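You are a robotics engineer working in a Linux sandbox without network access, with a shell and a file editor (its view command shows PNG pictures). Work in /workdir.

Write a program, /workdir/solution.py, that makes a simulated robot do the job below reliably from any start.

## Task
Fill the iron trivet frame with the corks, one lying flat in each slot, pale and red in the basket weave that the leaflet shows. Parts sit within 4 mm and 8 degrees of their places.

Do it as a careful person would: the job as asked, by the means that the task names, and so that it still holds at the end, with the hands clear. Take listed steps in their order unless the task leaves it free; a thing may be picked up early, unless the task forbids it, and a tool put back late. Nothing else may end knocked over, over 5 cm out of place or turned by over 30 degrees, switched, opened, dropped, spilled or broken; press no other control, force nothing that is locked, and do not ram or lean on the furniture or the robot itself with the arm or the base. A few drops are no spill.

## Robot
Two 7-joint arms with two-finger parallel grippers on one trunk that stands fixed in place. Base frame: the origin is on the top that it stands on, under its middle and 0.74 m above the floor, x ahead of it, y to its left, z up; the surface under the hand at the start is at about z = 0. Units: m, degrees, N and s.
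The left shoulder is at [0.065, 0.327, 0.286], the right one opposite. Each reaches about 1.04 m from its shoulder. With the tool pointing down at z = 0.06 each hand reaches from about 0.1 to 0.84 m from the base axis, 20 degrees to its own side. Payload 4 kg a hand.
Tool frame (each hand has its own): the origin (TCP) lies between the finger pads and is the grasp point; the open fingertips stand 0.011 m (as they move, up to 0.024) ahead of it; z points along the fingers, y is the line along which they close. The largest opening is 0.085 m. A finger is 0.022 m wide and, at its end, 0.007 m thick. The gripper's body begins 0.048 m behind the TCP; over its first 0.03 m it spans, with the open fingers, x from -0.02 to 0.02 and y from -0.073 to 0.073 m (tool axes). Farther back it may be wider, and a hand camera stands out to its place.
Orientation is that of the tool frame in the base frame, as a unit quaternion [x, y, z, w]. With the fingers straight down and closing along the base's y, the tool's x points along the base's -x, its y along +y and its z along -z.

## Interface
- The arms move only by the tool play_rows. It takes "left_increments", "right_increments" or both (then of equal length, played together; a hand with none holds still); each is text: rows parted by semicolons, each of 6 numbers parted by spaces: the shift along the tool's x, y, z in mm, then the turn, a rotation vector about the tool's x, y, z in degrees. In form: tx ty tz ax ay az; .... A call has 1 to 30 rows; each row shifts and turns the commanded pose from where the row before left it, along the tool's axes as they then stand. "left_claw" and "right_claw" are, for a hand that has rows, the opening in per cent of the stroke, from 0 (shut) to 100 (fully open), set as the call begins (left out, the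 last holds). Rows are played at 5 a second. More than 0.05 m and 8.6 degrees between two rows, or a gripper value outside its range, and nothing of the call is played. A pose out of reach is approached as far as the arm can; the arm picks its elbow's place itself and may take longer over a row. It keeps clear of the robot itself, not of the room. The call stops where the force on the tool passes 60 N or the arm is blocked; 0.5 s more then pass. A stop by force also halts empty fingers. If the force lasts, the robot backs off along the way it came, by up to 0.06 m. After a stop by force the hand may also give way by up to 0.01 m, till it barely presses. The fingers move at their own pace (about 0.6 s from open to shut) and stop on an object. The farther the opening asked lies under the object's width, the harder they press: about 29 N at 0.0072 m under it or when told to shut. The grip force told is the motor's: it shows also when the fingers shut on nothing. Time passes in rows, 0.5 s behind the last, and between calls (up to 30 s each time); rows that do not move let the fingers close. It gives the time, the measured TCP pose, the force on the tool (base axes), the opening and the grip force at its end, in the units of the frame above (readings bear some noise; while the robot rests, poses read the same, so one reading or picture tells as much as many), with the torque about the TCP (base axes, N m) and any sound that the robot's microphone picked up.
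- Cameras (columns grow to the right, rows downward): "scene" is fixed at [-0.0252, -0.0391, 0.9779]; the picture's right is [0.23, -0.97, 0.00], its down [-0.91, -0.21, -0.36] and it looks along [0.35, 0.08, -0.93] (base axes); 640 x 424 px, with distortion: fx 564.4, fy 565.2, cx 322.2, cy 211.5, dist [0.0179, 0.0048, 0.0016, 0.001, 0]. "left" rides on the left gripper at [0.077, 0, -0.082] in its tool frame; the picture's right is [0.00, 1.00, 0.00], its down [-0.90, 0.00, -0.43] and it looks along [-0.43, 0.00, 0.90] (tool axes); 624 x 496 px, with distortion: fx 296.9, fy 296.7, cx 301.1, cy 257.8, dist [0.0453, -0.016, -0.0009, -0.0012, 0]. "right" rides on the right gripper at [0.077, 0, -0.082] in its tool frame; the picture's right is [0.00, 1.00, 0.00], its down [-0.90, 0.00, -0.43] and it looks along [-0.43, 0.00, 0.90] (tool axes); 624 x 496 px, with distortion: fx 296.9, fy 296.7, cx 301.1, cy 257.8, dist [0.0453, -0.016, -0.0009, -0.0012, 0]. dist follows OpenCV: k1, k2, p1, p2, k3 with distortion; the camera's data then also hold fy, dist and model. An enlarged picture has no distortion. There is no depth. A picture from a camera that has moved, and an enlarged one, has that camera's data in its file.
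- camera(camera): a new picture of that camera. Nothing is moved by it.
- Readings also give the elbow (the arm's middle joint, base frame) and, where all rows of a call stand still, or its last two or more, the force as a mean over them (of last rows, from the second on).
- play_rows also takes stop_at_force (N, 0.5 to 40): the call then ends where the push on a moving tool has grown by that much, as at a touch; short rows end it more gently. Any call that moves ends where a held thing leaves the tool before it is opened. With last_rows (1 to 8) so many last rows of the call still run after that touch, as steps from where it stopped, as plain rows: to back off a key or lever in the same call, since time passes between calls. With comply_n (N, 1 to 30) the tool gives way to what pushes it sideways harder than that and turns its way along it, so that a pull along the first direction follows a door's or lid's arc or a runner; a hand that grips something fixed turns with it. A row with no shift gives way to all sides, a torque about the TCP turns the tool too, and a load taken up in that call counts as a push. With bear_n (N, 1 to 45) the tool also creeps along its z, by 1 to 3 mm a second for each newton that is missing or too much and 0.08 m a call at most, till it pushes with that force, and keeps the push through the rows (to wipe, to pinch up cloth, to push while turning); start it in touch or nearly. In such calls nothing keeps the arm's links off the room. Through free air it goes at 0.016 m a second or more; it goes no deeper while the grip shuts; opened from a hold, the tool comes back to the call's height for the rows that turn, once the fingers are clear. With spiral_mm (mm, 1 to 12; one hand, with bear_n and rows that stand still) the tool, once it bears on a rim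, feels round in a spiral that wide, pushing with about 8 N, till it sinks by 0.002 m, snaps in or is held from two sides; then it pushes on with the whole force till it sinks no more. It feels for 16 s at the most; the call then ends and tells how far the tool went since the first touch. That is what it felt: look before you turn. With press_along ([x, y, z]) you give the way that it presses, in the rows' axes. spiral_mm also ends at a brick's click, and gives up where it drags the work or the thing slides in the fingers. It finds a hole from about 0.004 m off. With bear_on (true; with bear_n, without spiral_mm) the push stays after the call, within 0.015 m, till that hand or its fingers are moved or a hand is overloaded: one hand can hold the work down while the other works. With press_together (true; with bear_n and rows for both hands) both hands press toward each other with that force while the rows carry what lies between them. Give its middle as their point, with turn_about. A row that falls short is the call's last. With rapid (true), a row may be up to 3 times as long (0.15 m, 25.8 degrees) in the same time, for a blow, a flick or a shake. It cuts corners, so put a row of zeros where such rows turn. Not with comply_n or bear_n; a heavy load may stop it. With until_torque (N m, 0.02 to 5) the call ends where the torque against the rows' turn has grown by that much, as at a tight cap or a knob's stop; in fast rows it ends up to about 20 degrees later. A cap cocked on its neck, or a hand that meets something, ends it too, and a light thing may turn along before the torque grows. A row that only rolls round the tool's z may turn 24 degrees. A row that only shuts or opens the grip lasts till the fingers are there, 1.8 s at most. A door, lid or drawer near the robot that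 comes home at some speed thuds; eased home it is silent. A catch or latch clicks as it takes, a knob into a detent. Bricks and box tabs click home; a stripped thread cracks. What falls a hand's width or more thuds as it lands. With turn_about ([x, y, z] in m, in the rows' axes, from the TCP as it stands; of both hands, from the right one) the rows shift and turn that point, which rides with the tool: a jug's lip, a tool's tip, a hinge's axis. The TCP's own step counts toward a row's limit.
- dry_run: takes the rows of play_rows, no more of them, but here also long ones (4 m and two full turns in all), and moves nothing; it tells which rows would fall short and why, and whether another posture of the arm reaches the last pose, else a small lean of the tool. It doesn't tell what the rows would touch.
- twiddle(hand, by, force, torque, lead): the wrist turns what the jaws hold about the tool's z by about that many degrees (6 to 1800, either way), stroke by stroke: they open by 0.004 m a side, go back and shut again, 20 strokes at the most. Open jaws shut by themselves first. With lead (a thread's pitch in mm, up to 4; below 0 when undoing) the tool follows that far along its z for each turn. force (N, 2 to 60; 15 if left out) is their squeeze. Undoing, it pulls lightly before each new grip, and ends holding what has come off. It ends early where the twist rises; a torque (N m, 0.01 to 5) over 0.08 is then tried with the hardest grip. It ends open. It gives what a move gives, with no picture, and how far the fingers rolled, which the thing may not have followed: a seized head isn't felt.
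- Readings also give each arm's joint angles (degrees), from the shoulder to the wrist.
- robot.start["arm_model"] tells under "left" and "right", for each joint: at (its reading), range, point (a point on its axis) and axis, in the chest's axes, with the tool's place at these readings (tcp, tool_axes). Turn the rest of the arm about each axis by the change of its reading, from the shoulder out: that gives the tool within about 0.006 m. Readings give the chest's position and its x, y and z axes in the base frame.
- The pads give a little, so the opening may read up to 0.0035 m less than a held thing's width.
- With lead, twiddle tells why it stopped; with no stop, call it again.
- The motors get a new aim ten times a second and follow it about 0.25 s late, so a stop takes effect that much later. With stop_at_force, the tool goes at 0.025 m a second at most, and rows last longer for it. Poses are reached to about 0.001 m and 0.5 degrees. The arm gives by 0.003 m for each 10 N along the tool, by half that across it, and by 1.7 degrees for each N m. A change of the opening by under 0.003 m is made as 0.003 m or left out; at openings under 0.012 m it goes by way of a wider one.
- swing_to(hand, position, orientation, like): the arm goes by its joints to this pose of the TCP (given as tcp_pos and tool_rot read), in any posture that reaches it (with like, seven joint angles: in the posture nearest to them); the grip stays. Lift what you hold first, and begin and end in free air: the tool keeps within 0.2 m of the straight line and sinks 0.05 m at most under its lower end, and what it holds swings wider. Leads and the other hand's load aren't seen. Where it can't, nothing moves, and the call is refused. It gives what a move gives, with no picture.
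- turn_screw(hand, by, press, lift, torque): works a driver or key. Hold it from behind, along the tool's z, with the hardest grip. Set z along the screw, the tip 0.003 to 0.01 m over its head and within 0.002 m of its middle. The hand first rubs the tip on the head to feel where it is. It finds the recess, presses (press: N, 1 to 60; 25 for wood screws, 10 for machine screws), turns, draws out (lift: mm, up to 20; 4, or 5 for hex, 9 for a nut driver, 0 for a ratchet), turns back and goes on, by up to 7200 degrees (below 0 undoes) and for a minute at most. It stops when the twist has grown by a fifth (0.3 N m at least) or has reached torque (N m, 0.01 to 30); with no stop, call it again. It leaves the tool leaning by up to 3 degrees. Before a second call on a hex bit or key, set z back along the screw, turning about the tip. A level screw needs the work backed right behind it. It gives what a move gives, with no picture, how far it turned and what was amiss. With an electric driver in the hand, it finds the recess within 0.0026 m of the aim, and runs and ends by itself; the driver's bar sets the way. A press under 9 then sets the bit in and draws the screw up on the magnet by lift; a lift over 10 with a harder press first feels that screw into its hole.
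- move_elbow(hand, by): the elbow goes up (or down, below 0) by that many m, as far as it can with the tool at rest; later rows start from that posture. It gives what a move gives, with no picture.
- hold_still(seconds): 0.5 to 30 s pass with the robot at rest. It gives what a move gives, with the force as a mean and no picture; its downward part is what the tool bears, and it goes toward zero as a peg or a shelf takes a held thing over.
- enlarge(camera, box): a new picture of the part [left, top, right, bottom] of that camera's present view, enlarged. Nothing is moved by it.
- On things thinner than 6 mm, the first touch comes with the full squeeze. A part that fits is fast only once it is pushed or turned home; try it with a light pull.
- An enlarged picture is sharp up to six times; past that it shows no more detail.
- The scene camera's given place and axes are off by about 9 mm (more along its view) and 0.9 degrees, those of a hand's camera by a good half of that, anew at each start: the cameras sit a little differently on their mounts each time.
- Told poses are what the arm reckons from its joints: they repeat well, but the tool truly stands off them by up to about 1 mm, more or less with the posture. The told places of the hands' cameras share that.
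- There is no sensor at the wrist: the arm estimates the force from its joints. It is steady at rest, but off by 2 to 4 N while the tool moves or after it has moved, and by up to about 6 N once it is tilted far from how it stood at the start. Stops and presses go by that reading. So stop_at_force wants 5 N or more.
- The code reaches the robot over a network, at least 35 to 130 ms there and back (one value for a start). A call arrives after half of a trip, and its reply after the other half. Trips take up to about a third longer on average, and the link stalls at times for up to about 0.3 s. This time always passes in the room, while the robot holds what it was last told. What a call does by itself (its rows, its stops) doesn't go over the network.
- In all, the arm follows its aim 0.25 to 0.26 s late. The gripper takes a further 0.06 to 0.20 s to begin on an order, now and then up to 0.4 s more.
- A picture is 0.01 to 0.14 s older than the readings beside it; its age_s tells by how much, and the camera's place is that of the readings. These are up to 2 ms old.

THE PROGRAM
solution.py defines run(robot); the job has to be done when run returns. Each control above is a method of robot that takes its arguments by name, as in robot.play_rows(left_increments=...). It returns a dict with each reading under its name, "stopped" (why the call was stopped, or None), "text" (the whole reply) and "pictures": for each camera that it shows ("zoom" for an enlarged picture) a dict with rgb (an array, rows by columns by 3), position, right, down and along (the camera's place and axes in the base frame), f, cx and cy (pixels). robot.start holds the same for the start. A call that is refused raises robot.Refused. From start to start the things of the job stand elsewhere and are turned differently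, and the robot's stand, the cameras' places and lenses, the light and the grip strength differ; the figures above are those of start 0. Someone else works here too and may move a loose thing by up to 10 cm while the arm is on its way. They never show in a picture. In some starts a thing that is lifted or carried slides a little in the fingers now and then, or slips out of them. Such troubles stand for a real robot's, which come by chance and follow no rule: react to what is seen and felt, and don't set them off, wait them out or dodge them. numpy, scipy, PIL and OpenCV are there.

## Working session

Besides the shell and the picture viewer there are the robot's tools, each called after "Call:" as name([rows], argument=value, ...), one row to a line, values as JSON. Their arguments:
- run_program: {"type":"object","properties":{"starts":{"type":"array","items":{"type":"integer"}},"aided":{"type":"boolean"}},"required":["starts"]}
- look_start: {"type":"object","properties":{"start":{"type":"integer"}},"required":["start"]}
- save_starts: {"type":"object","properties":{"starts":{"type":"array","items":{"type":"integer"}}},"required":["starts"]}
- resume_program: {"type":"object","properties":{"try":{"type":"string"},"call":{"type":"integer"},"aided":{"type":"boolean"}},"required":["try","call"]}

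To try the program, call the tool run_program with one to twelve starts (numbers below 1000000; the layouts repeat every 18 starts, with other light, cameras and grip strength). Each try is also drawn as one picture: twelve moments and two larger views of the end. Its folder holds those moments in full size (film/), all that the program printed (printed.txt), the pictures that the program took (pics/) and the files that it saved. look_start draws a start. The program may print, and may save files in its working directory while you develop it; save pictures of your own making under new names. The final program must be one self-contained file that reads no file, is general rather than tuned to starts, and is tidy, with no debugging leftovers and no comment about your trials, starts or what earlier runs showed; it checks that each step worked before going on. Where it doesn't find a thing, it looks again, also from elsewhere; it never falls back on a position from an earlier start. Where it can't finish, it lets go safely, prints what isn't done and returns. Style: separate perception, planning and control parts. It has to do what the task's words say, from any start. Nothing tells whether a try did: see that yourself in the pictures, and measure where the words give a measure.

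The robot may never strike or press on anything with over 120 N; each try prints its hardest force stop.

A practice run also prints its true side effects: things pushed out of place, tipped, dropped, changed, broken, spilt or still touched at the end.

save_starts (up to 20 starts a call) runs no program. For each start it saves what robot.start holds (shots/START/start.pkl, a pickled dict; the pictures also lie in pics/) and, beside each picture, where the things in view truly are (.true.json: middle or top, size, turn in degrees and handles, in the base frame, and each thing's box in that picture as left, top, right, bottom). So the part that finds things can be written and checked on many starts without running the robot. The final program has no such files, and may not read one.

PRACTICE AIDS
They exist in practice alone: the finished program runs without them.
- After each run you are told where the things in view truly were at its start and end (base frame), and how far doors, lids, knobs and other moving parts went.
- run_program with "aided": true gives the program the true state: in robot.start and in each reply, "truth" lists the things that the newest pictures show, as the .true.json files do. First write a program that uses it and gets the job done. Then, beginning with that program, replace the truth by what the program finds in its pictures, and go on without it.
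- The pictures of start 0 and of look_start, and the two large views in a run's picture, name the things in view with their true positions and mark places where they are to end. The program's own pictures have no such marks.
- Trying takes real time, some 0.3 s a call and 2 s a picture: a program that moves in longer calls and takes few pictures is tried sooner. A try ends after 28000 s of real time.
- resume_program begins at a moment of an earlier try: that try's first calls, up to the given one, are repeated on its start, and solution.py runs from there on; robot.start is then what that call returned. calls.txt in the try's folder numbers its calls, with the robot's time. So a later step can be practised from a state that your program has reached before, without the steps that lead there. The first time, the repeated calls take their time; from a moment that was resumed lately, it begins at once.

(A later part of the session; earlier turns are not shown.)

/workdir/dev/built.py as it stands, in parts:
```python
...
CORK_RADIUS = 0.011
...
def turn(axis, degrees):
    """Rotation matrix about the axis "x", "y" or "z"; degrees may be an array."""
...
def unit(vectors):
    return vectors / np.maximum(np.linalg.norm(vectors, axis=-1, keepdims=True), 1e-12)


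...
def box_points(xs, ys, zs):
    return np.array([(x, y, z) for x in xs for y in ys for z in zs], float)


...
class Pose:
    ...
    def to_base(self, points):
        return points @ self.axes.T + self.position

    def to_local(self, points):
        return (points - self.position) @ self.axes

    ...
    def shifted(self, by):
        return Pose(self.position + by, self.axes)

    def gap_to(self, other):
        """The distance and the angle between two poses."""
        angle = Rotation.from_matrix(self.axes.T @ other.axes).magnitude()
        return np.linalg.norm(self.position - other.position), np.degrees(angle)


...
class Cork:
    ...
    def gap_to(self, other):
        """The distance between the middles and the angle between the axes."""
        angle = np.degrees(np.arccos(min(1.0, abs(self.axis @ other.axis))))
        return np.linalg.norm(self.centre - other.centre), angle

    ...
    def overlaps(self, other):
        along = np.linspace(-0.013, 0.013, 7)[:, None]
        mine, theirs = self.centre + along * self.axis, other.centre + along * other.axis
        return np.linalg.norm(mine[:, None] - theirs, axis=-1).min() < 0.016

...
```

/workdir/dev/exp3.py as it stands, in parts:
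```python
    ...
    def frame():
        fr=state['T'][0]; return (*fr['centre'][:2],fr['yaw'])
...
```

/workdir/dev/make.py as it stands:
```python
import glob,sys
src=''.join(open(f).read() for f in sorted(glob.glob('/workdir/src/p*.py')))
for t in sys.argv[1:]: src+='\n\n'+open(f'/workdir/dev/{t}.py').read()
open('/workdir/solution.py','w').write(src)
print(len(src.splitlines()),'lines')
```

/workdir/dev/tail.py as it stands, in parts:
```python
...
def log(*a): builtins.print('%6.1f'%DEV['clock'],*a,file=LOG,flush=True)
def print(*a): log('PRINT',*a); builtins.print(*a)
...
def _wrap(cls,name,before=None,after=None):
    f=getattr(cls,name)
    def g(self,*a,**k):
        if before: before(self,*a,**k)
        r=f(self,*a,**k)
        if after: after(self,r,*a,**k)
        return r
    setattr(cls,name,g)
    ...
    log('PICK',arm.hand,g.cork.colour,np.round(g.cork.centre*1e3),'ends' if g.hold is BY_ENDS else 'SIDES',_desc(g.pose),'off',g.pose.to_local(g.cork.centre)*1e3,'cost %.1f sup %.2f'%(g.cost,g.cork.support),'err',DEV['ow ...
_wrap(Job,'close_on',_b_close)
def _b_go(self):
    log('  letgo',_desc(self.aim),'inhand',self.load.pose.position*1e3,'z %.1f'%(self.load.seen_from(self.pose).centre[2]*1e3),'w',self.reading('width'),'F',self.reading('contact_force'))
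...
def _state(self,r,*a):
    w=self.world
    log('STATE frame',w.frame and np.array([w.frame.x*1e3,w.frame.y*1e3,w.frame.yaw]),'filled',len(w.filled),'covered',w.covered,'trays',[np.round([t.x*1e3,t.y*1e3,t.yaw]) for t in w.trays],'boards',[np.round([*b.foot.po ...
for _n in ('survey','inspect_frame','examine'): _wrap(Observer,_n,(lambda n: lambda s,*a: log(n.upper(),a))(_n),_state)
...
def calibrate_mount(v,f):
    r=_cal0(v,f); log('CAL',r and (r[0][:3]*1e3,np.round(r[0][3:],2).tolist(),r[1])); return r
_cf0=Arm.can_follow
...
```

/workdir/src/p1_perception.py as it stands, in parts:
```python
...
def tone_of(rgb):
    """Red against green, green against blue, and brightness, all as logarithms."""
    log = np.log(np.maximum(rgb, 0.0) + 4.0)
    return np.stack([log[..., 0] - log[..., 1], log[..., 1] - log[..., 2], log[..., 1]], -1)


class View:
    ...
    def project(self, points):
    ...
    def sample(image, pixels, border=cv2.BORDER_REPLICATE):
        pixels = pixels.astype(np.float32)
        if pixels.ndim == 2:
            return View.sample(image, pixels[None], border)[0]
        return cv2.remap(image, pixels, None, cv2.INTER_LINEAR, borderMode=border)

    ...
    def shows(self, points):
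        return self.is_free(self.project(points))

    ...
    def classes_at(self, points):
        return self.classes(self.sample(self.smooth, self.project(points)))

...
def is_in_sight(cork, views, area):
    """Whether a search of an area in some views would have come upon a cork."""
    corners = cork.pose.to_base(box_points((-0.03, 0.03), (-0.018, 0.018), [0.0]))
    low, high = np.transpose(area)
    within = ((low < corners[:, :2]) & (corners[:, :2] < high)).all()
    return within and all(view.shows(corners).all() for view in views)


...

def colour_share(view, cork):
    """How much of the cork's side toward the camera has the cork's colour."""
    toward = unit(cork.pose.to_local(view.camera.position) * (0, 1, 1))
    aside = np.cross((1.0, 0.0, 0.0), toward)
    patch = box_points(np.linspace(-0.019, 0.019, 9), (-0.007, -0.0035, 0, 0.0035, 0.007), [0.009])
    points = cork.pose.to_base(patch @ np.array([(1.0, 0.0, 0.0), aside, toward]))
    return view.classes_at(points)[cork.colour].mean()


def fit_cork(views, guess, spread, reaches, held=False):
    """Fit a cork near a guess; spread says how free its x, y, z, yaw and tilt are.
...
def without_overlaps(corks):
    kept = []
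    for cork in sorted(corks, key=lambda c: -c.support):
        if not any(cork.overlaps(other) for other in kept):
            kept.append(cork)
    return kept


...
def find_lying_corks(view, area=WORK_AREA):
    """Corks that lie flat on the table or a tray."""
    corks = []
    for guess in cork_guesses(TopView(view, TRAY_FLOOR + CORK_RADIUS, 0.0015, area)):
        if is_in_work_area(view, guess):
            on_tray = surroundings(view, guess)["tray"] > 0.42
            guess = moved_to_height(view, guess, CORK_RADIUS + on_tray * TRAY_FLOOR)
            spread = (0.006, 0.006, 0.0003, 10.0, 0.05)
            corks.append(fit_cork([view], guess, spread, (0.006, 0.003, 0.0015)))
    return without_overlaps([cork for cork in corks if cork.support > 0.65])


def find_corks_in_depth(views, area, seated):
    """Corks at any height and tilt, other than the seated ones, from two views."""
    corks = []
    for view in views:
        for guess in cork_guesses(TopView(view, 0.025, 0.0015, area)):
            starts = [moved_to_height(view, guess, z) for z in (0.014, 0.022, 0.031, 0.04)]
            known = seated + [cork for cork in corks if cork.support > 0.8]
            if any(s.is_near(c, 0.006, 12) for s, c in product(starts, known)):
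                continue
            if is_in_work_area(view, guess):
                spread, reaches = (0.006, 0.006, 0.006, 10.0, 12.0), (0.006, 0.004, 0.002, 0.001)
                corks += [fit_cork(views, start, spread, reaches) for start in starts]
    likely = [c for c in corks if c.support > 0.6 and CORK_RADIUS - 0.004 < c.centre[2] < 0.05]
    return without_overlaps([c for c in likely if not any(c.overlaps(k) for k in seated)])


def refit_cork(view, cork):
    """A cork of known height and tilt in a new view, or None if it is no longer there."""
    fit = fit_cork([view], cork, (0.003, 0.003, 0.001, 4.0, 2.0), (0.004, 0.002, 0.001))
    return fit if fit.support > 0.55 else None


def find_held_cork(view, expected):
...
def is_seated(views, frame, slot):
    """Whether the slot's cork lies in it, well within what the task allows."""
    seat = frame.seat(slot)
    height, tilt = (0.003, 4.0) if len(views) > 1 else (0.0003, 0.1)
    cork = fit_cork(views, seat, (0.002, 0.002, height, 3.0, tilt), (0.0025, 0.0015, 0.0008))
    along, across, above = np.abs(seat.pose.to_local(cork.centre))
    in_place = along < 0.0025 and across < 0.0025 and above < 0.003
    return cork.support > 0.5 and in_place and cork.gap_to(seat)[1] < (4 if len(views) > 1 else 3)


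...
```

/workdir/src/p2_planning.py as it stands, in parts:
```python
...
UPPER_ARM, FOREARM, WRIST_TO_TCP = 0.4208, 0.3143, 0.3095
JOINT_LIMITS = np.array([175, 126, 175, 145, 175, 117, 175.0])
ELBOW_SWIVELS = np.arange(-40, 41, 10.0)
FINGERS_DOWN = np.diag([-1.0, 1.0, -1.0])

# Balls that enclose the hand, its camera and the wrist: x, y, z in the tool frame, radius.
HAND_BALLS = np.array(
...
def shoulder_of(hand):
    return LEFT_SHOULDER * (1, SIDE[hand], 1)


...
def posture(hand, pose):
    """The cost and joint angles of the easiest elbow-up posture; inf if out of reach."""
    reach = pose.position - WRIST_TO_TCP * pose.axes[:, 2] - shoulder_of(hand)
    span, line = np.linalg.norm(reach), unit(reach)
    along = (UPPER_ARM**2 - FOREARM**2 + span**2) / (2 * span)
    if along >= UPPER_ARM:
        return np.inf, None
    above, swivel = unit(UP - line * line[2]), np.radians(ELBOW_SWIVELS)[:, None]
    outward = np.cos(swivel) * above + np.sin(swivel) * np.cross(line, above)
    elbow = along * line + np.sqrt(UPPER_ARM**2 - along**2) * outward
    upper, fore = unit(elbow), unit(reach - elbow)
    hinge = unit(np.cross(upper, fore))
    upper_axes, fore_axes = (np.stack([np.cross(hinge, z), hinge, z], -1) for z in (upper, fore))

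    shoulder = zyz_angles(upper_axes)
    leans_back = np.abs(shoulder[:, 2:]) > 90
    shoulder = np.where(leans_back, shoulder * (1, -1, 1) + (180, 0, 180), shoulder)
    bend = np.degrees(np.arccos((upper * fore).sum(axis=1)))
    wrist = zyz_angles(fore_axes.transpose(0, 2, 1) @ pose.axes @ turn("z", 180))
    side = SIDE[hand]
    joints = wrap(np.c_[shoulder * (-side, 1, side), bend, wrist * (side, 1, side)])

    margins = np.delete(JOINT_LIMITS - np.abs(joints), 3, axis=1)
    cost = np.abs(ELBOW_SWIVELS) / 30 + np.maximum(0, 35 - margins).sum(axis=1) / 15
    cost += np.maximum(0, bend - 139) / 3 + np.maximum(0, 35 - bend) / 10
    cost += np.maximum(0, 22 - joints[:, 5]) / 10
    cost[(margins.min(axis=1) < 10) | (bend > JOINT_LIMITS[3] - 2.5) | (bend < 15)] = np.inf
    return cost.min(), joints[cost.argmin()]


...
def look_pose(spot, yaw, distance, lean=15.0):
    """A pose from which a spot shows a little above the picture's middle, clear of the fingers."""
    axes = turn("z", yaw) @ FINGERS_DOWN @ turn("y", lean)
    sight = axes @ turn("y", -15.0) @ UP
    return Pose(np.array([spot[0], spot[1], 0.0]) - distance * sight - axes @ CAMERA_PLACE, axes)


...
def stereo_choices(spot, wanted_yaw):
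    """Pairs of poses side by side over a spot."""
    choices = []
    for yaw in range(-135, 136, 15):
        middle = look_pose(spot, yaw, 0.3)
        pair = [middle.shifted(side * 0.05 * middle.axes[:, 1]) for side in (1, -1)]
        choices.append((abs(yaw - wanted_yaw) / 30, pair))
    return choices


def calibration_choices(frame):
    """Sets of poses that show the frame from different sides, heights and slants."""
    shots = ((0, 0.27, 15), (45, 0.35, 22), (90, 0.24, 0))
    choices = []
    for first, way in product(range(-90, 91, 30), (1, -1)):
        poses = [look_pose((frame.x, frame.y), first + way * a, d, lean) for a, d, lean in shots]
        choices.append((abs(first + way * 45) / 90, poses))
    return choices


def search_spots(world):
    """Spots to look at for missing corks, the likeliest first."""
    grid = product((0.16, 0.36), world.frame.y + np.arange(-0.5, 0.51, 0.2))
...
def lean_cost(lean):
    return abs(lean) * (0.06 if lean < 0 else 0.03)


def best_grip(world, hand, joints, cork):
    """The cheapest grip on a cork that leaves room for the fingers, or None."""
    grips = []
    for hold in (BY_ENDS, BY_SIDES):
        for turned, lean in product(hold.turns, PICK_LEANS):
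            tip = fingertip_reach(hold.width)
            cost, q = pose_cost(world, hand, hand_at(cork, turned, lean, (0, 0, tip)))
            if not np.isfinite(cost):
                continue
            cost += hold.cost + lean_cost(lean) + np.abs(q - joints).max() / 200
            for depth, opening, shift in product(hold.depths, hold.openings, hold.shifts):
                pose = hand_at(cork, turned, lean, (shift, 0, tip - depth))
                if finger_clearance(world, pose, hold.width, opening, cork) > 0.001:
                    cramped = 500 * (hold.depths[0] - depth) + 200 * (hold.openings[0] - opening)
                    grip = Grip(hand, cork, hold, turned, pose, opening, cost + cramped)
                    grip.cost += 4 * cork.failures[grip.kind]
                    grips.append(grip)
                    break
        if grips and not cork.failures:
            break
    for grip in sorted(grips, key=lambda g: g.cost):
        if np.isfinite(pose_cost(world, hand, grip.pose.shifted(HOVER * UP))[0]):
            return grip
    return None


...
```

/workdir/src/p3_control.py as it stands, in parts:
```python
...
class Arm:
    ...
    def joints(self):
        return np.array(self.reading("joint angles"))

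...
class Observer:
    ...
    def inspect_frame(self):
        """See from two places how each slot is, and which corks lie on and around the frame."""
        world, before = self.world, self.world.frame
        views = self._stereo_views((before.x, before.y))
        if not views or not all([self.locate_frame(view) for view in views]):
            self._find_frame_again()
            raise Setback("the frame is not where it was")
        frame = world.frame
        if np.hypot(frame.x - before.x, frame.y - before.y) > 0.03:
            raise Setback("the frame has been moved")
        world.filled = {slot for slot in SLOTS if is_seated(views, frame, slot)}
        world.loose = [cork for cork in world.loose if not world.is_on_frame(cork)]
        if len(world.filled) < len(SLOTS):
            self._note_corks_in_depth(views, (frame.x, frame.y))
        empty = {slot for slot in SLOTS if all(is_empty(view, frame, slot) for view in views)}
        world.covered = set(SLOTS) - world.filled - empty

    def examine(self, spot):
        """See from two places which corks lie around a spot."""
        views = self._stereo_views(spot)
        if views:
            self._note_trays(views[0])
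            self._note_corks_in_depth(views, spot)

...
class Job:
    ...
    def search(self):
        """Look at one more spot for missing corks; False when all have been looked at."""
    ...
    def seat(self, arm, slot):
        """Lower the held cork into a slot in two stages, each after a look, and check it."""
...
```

View /workdir/my/t.png

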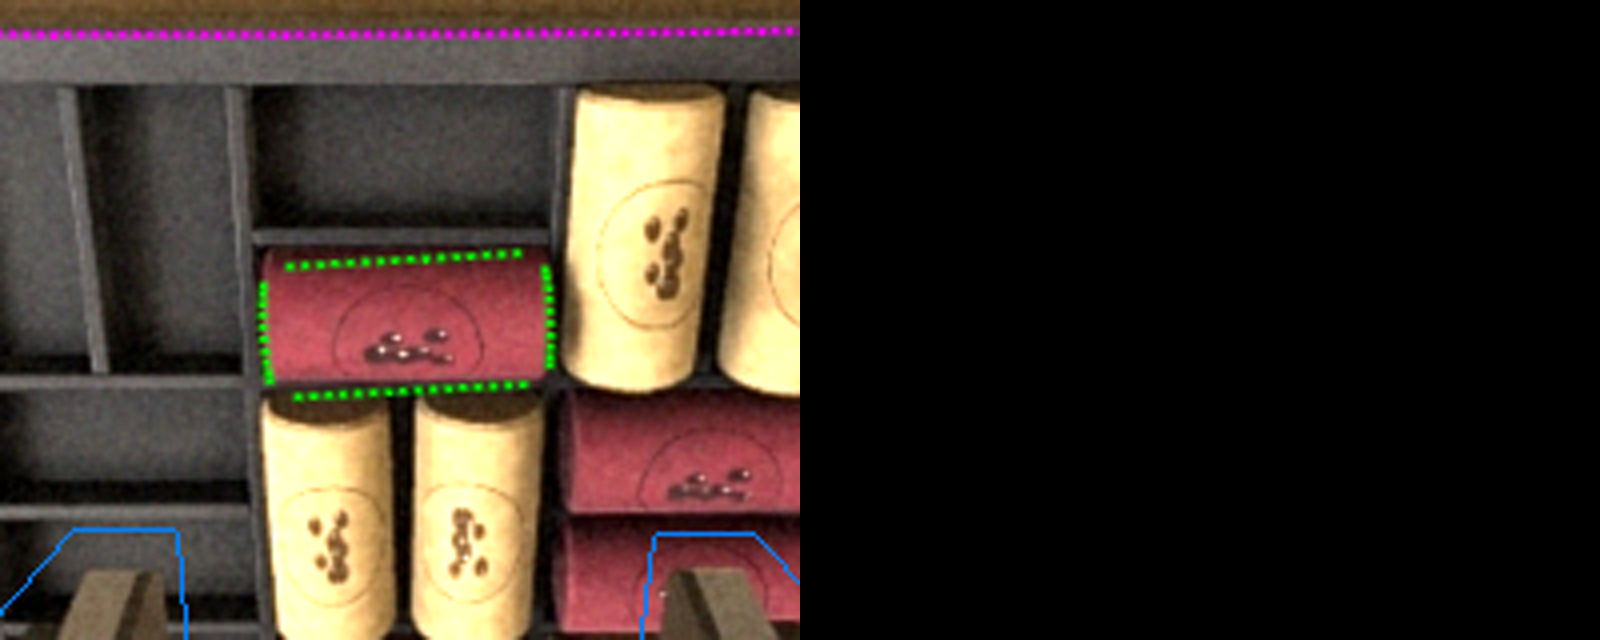

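```bash
cd /workdir; python3 - <<'E'
import re
def sub(f,a,b,n=1):
    s=open(f).read(); assert s.count(a)==n,(f,a,s.count(a)); open(f,'w').write(s.replace(a,b))
P1,P2,P3='src/p1_perception.py','src/p2_planning.py','src/p3_control.py'
# self clearance
sub(P2,'''ELBOW_SWIVELS = np.arange(-40, 41, 10.0)
''','''ELBOW_SWIVELS = np.arange(-40, 41, 10.0)
ELBOW_CLEARANCE = 0.12  # from the trunk's axis
WRIST_CLEARANCE = 0.17  # from the other shoulder, as seen from above
''')
sub(P2,'''    reach = pose.position - WRIST_TO_TCP * pose.axes[:, 2] - shoulder_of(hand)
    span, line = np.linalg.norm(reach), unit(reach)
    along = (UPPER_ARM**2 - FOREARM**2 + span**2) / (2 * span)
    if along >= UPPER_ARM:
        return np.inf, None
''','''    origin, wrist_point = shoulder_of(hand), pose.position - WRIST_TO_TCP * pose.axes[:, 2]
    reach = wrist_point - origin
    span, line = np.linalg.norm(reach), unit(reach)
    along = (UPPER_ARM**2 - FOREARM**2 + span**2) / (2 * span)
    if along >= UPPER_ARM or np.hypot(*(wrist_point - origin * (1, -1, 1))[:2]) < WRIST_CLEARANCE:
        return np.inf, None
''')
sub(P2,'''    return cost.min(), joints[cost.argmin()]
''','''    cost[np.linalg.norm((origin + elbow)[:, :2], axis=1) < ELBOW_CLEARANCE] = np.inf
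    return cost.min(), joints[cost.argmin()]
''')
# three views
sub(P2,'''    """Pairs of poses side by side over a spot."""
    choices = []
    for yaw in range(-135, 136, 15):
        middle = look_pose(spot, yaw, 0.3)
        pair = [middle.shifted(side * 0.05 * middle.axes[:, 1]) for side in (1, -1)]
        choices.append((abs(yaw - wanted_yaw) / 30, pair))
    return choices
''','''    """Sets of poses at the corners of a triangle over a spot."""
    corners = np.array([(-0.01, 0.055, 0), (0.075, 0, 0), (-0.01, -0.055, 0)])
    choices = []
    for yaw in range(-135, 136, 15):
        poses = [look_pose(spot, yaw, 0.3).shifted(c) for c in corners @ turn("z", yaw).T]
        choices.append((abs(yaw - wanted_yaw) / 30, poses))
    return choices
''')
sub(P2,'''    """Sets of poses that show the frame from different sides, heights and slants."""
    shots = ((0, 0.27, 15), (45, 0.35, 22), (90, 0.24, 0))
    choices = []
    for first, way in product(range(-90, 91, 30), (1, -1)):
        poses = [look_pose((frame.x, frame.y), first + way * a, d, lean) for a, d, lean in shots]
        choices.append((abs(first + way * 45) / 90, poses))
    return choices
''','''    """Sets of poses that show the frame from different sides, heights and slants."""
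    shots = ((0, 0.28, 15, 0.1), (0, 0.28, 15, -0.1), (45, 0.36, 22, 0), (90, 0.24, 0, 0))
    choices = []
    for first, way in product(range(-90, 91, 30), (1, -1)):
        poses = []
        for yaw, distance, lean, aside in shots:
            pose = look_pose((frame.x, frame.y), first + way * yaw, distance, lean)
            poses.append(pose.shifted(aside * pose.axes[:, 1]))
        choices.append((abs(first + way * 45) / 90, poses))
    return choices
''')
sub(P2,'''            cost += hold.cost + lean_cost(lean) + np.abs(q - joints).max() / 200
''','''            cost += hold.cost + lean_cost(lean) + np.abs(q - joints).max() / 200
            cost += 30 * max(0.0, 0.8 - cork.support)
''')
# seated test
sub(P1,'''    height, tilt = (0.003, 4.0) if len(views) > 1 else (0.0003, 0.1)
    cork = fit_cork(views, seat, (0.002, 0.002, height, 3.0, tilt), (0.0025, 0.0015, 0.0008))
    along, across, above = np.abs(seat.pose.to_local(cork.centre))
    in_place = along < 0.0025 and across < 0.0025 and above < 0.003
    return cork.support > 0.5 and in_place and cork.gap_to(seat)[1] < (4 if len(views) > 1 else 3)
''','''    height, tilt, most_turned = (0.003, 4.0, 5) if len(views) > 1 else (0.0003, 0.1, 3)
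    for reach in (0.0013, 0.0025):
        cork = fit_cork(views, seat, (0.002, 0.002, height, 3.0, tilt), (reach, 0.0013, 0.0008))
        in_place = np.abs(seat.pose.to_local(cork.centre)).max() < 0.0026
        if cork.support > 0.55 and in_place and cork.gap_to(seat)[1] < most_turned:
            return True
    return False
''')
# phantoms
sub(P1,'''def colour_share(view, cork):
    """How much of the cork's side toward the camera has the cork's colour."""
    toward = unit(cork.pose.to_local(view.camera.position) * (0, 1, 1))
    aside = np.cross((1.0, 0.0, 0.0), toward)
    patch = box_points(np.linspace(-0.019, 0.019, 9), (-0.007, -0.0035, 0, 0.0035, 0.007), [0.009])
    points = cork.pose.to_base(patch @ np.array([(1.0, 0.0, 0.0), aside, toward]))
    return view.classes_at(points)[cork.colour].mean()
''','''def facing_side(view, cork):
    """Points spread over the cork's side toward the camera."""
    toward = unit(cork.pose.to_local(view.camera.position) * (0, 1, 1))
    aside = np.cross((1.0, 0.0, 0.0), toward)
    patch = box_points(np.linspace(-0.019, 0.019, 9), (-0.007, -0.0035, 0, 0.0035, 0.007), [0.009])
    return cork.pose.to_base(patch @ np.array([(1.0, 0.0, 0.0), aside, toward]))


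def colour_share(view, cork):
    return view.classes_at(facing_side(view, cork))[cork.colour].mean()


def is_wood(view, cork):
    """Whether a seemingly pale cork is a patch of the table, which is darker and redder."""
    tones = tone_of(view.sample(view.smooth, view.project(facing_side(view, cork))))
    redness, _, light = np.median(tones, axis=0) - view.table_tone
    return cork.colour == "pale" and (light < -0.3 or light - 6 * redness < 0.05)
''')
sub(P1,'''            corks.append(fit_cork([view], guess, spread, (0.006, 0.003, 0.0015)))
    return without_overlaps([cork for cork in corks if cork.support > 0.65])
''','''            cork = fit_cork([view], guess, spread, (0.006, 0.003, 0.0015))
            if cork.support > 0.65 and (on_tray or not is_wood(view, cork)):
                corks.append(cork)
    return without_overlaps(corks)
''')
sub(P1,'''    likely = [c for c in corks if c.support > 0.6 and CORK_RADIUS - 0.004 < c.centre[2] < 0.05]
    return without_overlaps([c for c in likely if not any(c.overlaps(k) for k in seated)])
''','''    likely = [
        cork
        for cork in corks
        if cork.support > 0.6
        and CORK_RADIUS - 0.004 < cork.centre[2] < 0.05
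        and not all(is_wood(view, cork) for view in views)
        and not any(cork.overlaps(other) for other in seated)
    ]
    return without_overlaps(likely)
''')
sub(P1,'''other than the seated ones, from two views."""''','''other than the seated ones, from several views."""''')
sub(P1,'''    return within and all(view.shows(corners).all() for view in views)
''','''    steep = all(unit(view.camera.position - cork.centre)[2] > 0.7 for view in views)
    return within and steep and all(view.shows(corners).all() for view in views)
''')
sub(P3,'See from two places how','See from three places how')
sub(P3,'See from two places which','See from three places which')
sub('dev/tail.py',"_wrap(Job,'close_on',_b_close)","_wrap(Job,'close_on',_b_close)\n_wrap(Job,'pick',lambda s,a,g: log(' target',a.hand,g.cork.colour,np.round(g.cork.centre*1e3),round(g.cork.yaw),round(g.cork.tilt),'sup %.2f cost %.1f'%(g.cork.support,g.cost)))")
sub('dev/tail.py',"round(c.support,2))","round(float(c.support),2))")
sub('dev/tail.py',"np.round(r[0][3:],2).tolist(),r[1]))","np.round(r[0][3:],2).tolist(),np.array([r[1].x*1e3,r[1].y*1e3,r[1].yaw])))")
E
python3 dev/make.py tail; cat > dev/sum.py <<'E'
import sys,glob,re
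for d in sorted(glob.glob('/workdir/runs/%s_*'%sys.argv[1]),key=lambda d:int(d.split('start')[-1])):
    print('==',d.split('/')[-1]); L=open(d+'/log.txt').read().splitlines()
    for i,l in enumerate(L):
        if re.search('Setback|MOVED|STOP|failed|differs|Trace|Error|Not done|TRUTH|SIDES|cpu|CAL|FAULT|PUSH',l) or ('STATE' in l and ('covered {' in l or not l.endswith('[]'))):
            if 'STATE' in l: l=re.sub(r'trays .*loose','loose',l)
            print(l.replace('array','')[:int(sys.argv[2]) if len(sys.argv)>2 else 260])
E
```

```text
1894 lines
```

Call:
run_program(starts=[0,1,2,4,5,6], aided=true)

```text
start 0: the program ran to its end; ended at 551 s after 349 calls; force stops 0; side effects: none; picture: runs/009_start0/film.png
truly, at the start (base frame, m): iron trivet frame middle [0.283, 0.046, 0.01], turned 90.0 degrees; pale cork middle [0.189, 0.289, 0.016], turned 87.0 degrees; pale cork middle [0.338, -0.221, 0.016], turned 5.0 degrees; wine-dyed cork middle [0.193, 0.213, 0.016], turned 93.0 degrees; wine-dyed cork middle [0.337, 0.221, 0.016], turned 108.0 degrees; pale cork middle [0.256, 0.369, 0.016], turned 102.0 degrees; pale cork middle [0.258, -0.153, 0.016], turned 111.0 degrees; wine-dyed cork middle [0.184, 0.365, 0.016], turned 85.0 degrees; wine-dyed cork middle [0.265, 0.217, 0.016], turned 7.0 degrees; pale cork middle [0.261, 0.293, 0.016], turned -10.0 degrees; pale cork middle [0.275, -0.304, 0.016], turned 7.0 degrees; wine-dyed cork middle [0.203, -0.312, 0.016], turned 95.0 degrees; wine-dyed cork middle [0.346, -0.296, 0.016], turned 100.0 degrees; pale cork middle [0.267, -0.228, 0.016], turned 7.0 degrees; pale cork middle [0.328, 0.373, 0.016], turned -4.0 degrees; wine-dyed cork middle [0.195, -0.236,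 0.016], turned -8.0 degrees
truly, at the end (base frame, m): iron trivet frame middle [0.283, 0.046, 0.01], turned 90.0 degrees; pale cork middle [0.217, 0.098, 0.02], turned -180.0 degrees; pale cork middle [0.323, -0.005, 0.02], turned 0.0 degrees; wine-dyed cork middle [0.283, 0.085, 0.02], turned 91.0 degrees; wine-dyed cork middle [0.335, 0.059, 0.02], turned 90.0 degrees; pale cork middle [0.347, 0.097, 0.02], turned 0.0 degrees; pale cork middle [0.244, -0.005, 0.02], turned -179.0 degrees; wine-dyed cork middle [0.231, 0.058, 0.02], turned 90.0 degrees; wine-dyed cork middle [0.335, 0.033, 0.02], turned -89.0 degrees; pale cork middle [0.348, -0.006, 0.02], turned 0.0 degrees; pale cork middle [0.219, -0.006, 0.02], turned 0.0 degrees; wine-dyed cork middle [0.231, 0.033, 0.02], turned -90.0 degrees; wine-dyed cork middle [0.284, 0.007, 0.02], turned 89.0 degrees; pale cork middle [0.296, 0.046, 0.02], turned 1.0 degrees; pale cork middle [0.244, 0.098, 0.02], turned 0.0 degrees; wine-dyed cork middle [0.282, 0.111, 0.02], turned 90.0 degrees
Setback: no clear way for the right arm.
Done: a cork lies flat in each slot.
TRUTH worst mm/deg [1.4 1. ] n 15 clock 551.2

start 1: the program ran to its end; ended at 530 s after 350 calls; force stops 0; side effects: none; picture: runs/009_start1/film.png
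truly, at the start (base frame, m): iron trivet frame middle [0.409, 0.01, 0.01], turned 171.0 degrees; pale cork middle [0.198, 0.277, 0.016], turned 87.0 degrees; pale cork middle [0.423, -0.306, 0.016], turned -21.0 degrees; wine-dyed cork middle [0.204, 0.201, 0.016], turned 94.0 degrees; wine-dyed cork middle [0.347, 0.211, 0.016], turned 109.0 degrees; pale cork middle [0.265, 0.357, 0.016], turned 103.0 degrees; pale cork middle [0.38, -0.211, 0.016], turned 86.0 degrees; wine-dyed cork middle [0.193, 0.352, 0.016], turned 85.0 degrees; wine-dyed cork middle [0.276, 0.206, 0.016], turned 7.0 degrees; pale cork middle [0.27, 0.282, 0.016], turned -10.0 degrees; pale cork middle [0.33, -0.354, 0.016], turned -19.0 degrees; wine-dyed cork middle [0.262, -0.331, 0.016], turned 70.0 degrees; wine-dyed cork middle [0.398, -0.378, 0.016], turned 75.0 degrees; pale cork middle [0.355, -0.283, 0.016], turned -19.0 degrees; pale cork middle [0.337, 0.362, 0.016], turned -4.0 degrees; wine-dyed cork middle [0.287, -0.259, 0.016], turned -34.0 degrees
truly, at the end (base frame, m): iron trivet frame middle [0.409, 0.01, 0.01], turned 171.0 degrees; pale cork middle [0.368, 0.081, 0.02], turned 81.0 degrees; pale cork middle [0.353, -0.021, 0.02], turned 81.0 degrees; wine-dyed cork middle [0.474, 0.0, 0.02], turned -9.0 degrees; wine-dyed cork middle [0.389, -0.04, 0.02], turned 172.0 degrees; pale cork middle [0.408, -0.002, 0.02], turned 82.0 degrees; pale cork middle [0.348, -0.047, 0.02], turned 81.0 degrees; wine-dyed cork middle [0.43, 0.06, 0.02], turned 172.0 degrees; wine-dyed cork middle [0.371, 0.016, 0.02], turned -8.0 degrees; pale cork middle [0.451, -0.061, 0.02], turned -98.0 degrees; pale cork middle [0.364, 0.056, 0.02], turned 81.0 degrees; wine-dyed cork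 middle [0.404, 0.063, 0.02], turned 172.0 degrees; wine-dyed cork middle [0.415, -0.042, 0.02], turned 171.0 degrees; pale cork middle [0.455, -0.036, 0.02], turned -98.0 degrees; pale cork middle [0.471, 0.066, 0.02], turned -99.0 degrees; wine-dyed cork middle [0.447, 0.004, 0.02], turned -9.0 degrees
Setback: the cork is not where it was seen.
Done: a cork lies flat in each slot.
TRUTH worst mm/deg [1.9 1. ] n 15 clock 530.0

start 2: the program ran to its end; ended at 512 s after 341 calls; force stops 0; side effects: none; picture: runs/009_start2/film.png
truly, at the start (base frame, m): iron trivet frame middle [0.388, 0.005, 0.01], turned -10.0 degrees; pale cork middle [0.242, 0.304, 0.016], turned 70.0 degrees; pale cork middle [0.445, -0.287, 0.016], turned -2.0 degrees; wine-dyed cork middle [0.224, 0.23, 0.016], turned 77.0 degrees; wine-dyed cork middle [0.364, 0.197, 0.016], turned 91.0 degrees; pale cork middle [0.33, 0.361, 0.016], turned 85.0 degrees; pale cork middle [0.373, -0.21, 0.016], turned 104.0 degrees; wine-dyed cork middle [0.26, 0.378, 0.016], turned 68.0 degrees; wine-dyed cork middle [0.294, 0.213, 0.016], turned -10.0 degrees; pale cork middle [0.312, 0.287, 0.016], turned -27.0 degrees; pale cork middle [0.372, -0.362, 0.016], turned 0.0 degrees; wine-dyed cork middle [0.3, -0.361, 0.016], turned 88.0 degrees; wine-dyed cork middle [0.444, -0.363, 0.016], turned 93.0 degrees; pale cork middle [0.373, -0.286, 0.016], turned 0.0 degrees; pale cork middle [0.4, 0.345, 0.016], turned -21.0 degrees; wine-dyed cork middle [0.301, -0.285, 0.016], turned -15.0 degrees
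truly, at the end (base frame, m): iron trivet frame middle [0.388, 0.005, 0.01], turned -10.0 degrees; pale cork middle [0.428, -0.068, 0.02], turned 81.0 degrees; pale cork middle [0.386, -0.008, 0.02], turned 81.0 degrees; wine-dyed cork middle [0.366, -0.044, 0.02], turned -10.0 degrees; wine-dyed cork middle [0.392, -0.049, 0.02], turned -9.0 degrees; pale cork middle [0.348, 0.077, 0.02], turned 80.0 degrees; pale cork middle [0.33, -0.025, 0.02], turned 80.0 degrees; wine-dyed cork middle [0.426, -0.002, 0.02], turned -10.0 degrees; wine-dyed cork middle [0.385, 0.058, 0.02], turned -10.0 degrees; pale cork middle [0.325, -0.05, 0.02], turned -100.0 degrees; pale cork middle [0.433, -0.042, 0.02], turned 80.0 degrees; wine-dyed cork middle [0.409, 0.054, 0.02], turned 170.0 degrees; wine-dyed cork middle [0.324, 0.016, 0.02], turned 170.0 degrees; pale cork middle [0.344, 0.051, 0.02], turned 80.0 degrees; pale cork middle [0.445, 0.035, 0.02], turned 80.0 degrees; wine-dyed cork middle [0.452, -0.006, 0.02], turned -10.0 degrees
Done: a cork lies flat in each slot.
TRUTH worst mm/deg [1.5 1. ] n 15 clock 512.2

start 4: the program ran to its end; ended at 528 s after 350 calls; force stops 0; side effects: none; picture: runs/009_start4/film.png
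truly, at the start (base frame, m): iron trivet frame middle [0.225, 0.061, 0.01], turned 100.0 degrees; pale cork middle [0.185, 0.313, 0.016], turned 81.0 degrees; pale cork middle [0.363, -0.223, 0.016], turned -7.0 degrees; wine-dyed cork middle [0.182, 0.237, 0.016], turned 88.0 degrees; wine-dyed cork middle [0.326, 0.232, 0.016], turned 103.0 degrees; pale cork middle [0.26, 0.386, 0.016], turned 97.0 degrees; pale cork middle [0.298, -0.141, 0.016], turned 100.0 degrees; wine-dyed cork middle [0.188, 0.389, 0.016], turned 79.0 degrees; wine-dyed cork middle [0.254, 0.234, 0.016], turned 1.0 degrees; pale cork middle [0.257, 0.31, 0.016], turned -16.0 degrees; pale cork middle [0.284, -0.293, 0.016], turned -5.0 degrees; wine-dyed cork middle [0.213, -0.286, 0.016], turned 84.0 degrees; wine-dyed cork middle [0.356, -0.299, 0.016], turned 89.0 degrees; pale cork middle [0.291, -0.217, 0.016], turned -5.0 degrees; pale cork middle [0.332, 0.383, 0.016], turned -10.0 degrees; wine-dyed cork middle [0.219, -0.211, 0.016], turned -20.0 degrees
truly, at the end (base frame, m): iron trivet frame middle [0.225, 0.061, 0.01], turned 100.0 degrees; pale cork middle [0.17, -0.001, 0.02], turned 10.0 degrees; pale cork middle [0.238, 0.063, 0.02], turned 10.0 degrees; wine-dyed cork middle [0.231, 0.023, 0.02], turned 100.0 degrees; wine-dyed cork middle [0.274, 0.083, 0.02], turned 100.0 degrees; pale cork middle [0.213, 0.059, 0.02], turned 10.0 degrees; pale cork middle [0.28, 0.123, 0.02], turned -170.0 degrees; wine-dyed cork middle [0.172, 0.065, 0.02], turned 100.0 degrees; wine-dyed cork middle [0.279, 0.056, 0.02], turned -80.0 degrees; pale cork middle [0.298, 0.021, 0.02], turned 10.0 degrees; pale cork middle [0.178, 0.106, 0.02], turned 9.0 degrees; wine-dyed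 cork middle [0.177, 0.039, 0.02], turned -80.0 degrees; wine-dyed cork middle [0.218, 0.099, 0.02], turned -80.0 degrees; pale cork middle [0.255, 0.119, 0.02], turned 10.0 degrees; pale cork middle [0.153, 0.102, 0.02], turned 10.0 degrees; wine-dyed cork middle [0.214, 0.125, 0.02], turned -80.0 degrees
Setback: refused: it found no way there; nothing moved.
Done: a cork lies flat in each slot.
TRUTH worst mm/deg [1.5 1. ] n 15 clock 528.4

start 5: the program ran to its end; ended at 469 s after 323 calls; force stops 0; side effects: none; picture: runs/009_start5/film.png
truly, at the start (base frame, m): iron trivet frame middle [0.404, 0.001, 0.01], turned -91.0 degrees; pale cork middle [0.195, 0.248, 0.016], turned 85.0 degrees; pale cork middle [0.372, -0.265, 0.016], turned -1.0 degrees; wine-dyed cork middle [0.198, 0.172, 0.016], turned 92.0 degrees; wine-dyed cork middle [0.342, 0.177, 0.016], turned 107.0 degrees; pale cork middle [0.264, 0.327, 0.016], turned 101.0 degrees; pale cork middle [0.3, -0.189, 0.016], turned 105.0 degrees; wine-dyed cork middle [0.192, 0.324, 0.016], turned 84.0 degrees; wine-dyed cork middle [0.27, 0.175, 0.016], turned 5.0 degrees; pale cork middle [0.267, 0.251, 0.016], turned -12.0 degrees; pale cork middle [0.301, -0.341, 0.016], turned 1.0 degrees; wine-dyed cork middle [0.229, -0.342, 0.016], turned 89.0 degrees; wine-dyed cork middle [0.373, -0.341, 0.016], turned 94.0 degrees; pale cork middle [0.3, -0.265, 0.016], turned 1.0 degrees; pale cork middle [0.336, 0.329, 0.016], turned -5.0 degrees; wine-dyed cork middle [0.228, -0.266, 0.016], turned -14.0 degrees
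truly, at the end (base frame, m): iron trivet frame middle [0.404, 0.001, 0.01], turned -91.0 degrees; pale cork middle [0.47, 0.051, 0.02], turned -2.0 degrees; pale cork middle [0.444, 0.051, 0.02], turned -1.0 degrees; wine-dyed cork middle [0.456, -0.013, 0.02], turned 88.0 degrees; wine-dyed cork middle [0.457, 0.013, 0.02], turned 90.0 degrees; pale cork middle [0.442, -0.052, 0.02], turned -1.0 degrees; pale cork middle [0.417, 0.001, 0.02], turned 179.0 degrees; wine-dyed cork middle [0.352, -0.01, 0.02], turned 90.0 degrees; wine-dyed cork middle [0.405, 0.04, 0.02], turned -91.0 degrees; pale cork middle [0.468, -0.052, 0.02], turned -1.0 degrees; pale cork middle [0.341, 0.055, 0.02], turned -1.0 degrees; wine-dyed cork middle [0.353, 0.016, 0.02], turned -91.0 degrees; wine-dyed cork middle [0.403, -0.037, 0.02], turned 88.0 degrees; pale cork middle [0.339, -0.049, 0.02], turned -1.0 degrees; pale cork middle [0.364, -0.05, 0.02], turned -2.0 degrees; wine-dyed cork middle [0.407, 0.065, 0.02], turned -92.0 degrees
Done: a cork lies flat in each slot.
TRUTH worst mm/deg [2.1 1. ] n 15 clock 468.6

start 6: the program ran to its end; ended at 535 s after 367 calls; force stops 0; side effects: none; picture: runs/009_start6/film.png
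truly, at the start (base frame, m): iron trivet frame middle [0.324, 0.005, 0.01], turned 176.0 degrees; pale cork middle [0.18, 0.246, 0.016], turned 86.0 degrees; pale cork middle [0.349, -0.275, 0.016], turned -7.0 degrees; wine-dyed cork middle [0.184, 0.17, 0.016], turned 93.0 degrees; wine-dyed cork middle [0.328, 0.177, 0.016], turned 108.0 degrees; pale cork middle [0.249, 0.325, 0.016], turned 102.0 degrees; pale cork middle [0.285, -0.193, 0.016], turned 99.0 degrees; wine-dyed cork middle [0.177, 0.322, 0.016], turned 84.0 degrees; wine-dyed cork middle [0.256, 0.173, 0.016], turned 6.0 degrees; pale cork middle [0.252, 0.249, 0.016], turned -11.0 degrees; pale cork middle [0.27, -0.344, 0.016], turned -5.0 degrees; wine-dyed cork middle [0.199, -0.337, 0.016], turned 83.0 degrees; wine-dyed cork middle [0.342, -0.351, 0.016], turned 88.0 degrees; pale cork middle [0.278, -0.268, 0.016], turned -5.0 degrees; pale cork middle [0.32, 0.329, 0.016], turned -5.0 degrees; wine-dyed cork middle [0.206, -0.261, 0.016], turned -20.0 degrees
truly, at the end (base frame, m): iron trivet frame middle [0.324, 0.005, 0.01], turned 176.0 degrees; pale cork middle [0.267, -0.056, 0.02], turned 86.0 degrees; pale cork middle [0.324, 0.018, 0.02], turned 86.0 degrees; wine-dyed cork middle [0.307, -0.046, 0.02], turned -4.0 degrees; wine-dyed cork middle [0.26, 0.01, 0.02], turned 176.0 degrees; pale cork middle [0.269, -0.03, 0.02], turned 86.0 degrees; pale cork middle [0.275, 0.047, 0.02], turned 85.0 degrees; wine-dyed cork middle [0.315, 0.058, 0.02], turned -3.0 degrees; wine-dyed cork middle [0.362, 0.001, 0.02], turned -4.0 degrees; pale cork middle [0.371, -0.064, 0.02], turned -94.0 degrees; pale cork middle [0.381, 0.065, 0.02], turned 86.0 degrees; wine-dyed cork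 middle [0.341, 0.055, 0.02], turned -4.0 degrees; wine-dyed cork middle [0.285, 0.008, 0.02], turned 175.0 degrees; pale cork middle [0.279, 0.073, 0.02], turned 86.0 degrees; pale cork middle [0.373, -0.038, 0.02], turned -96.0 degrees; wine-dyed cork middle [0.388, -0.001, 0.02], turned 174.0 degrees
Setback: the slot is not free.
Done: a cork lies flat in each slot.
TRUTH worst mm/deg [2.4 2. ] n 15 clock 535.1
```

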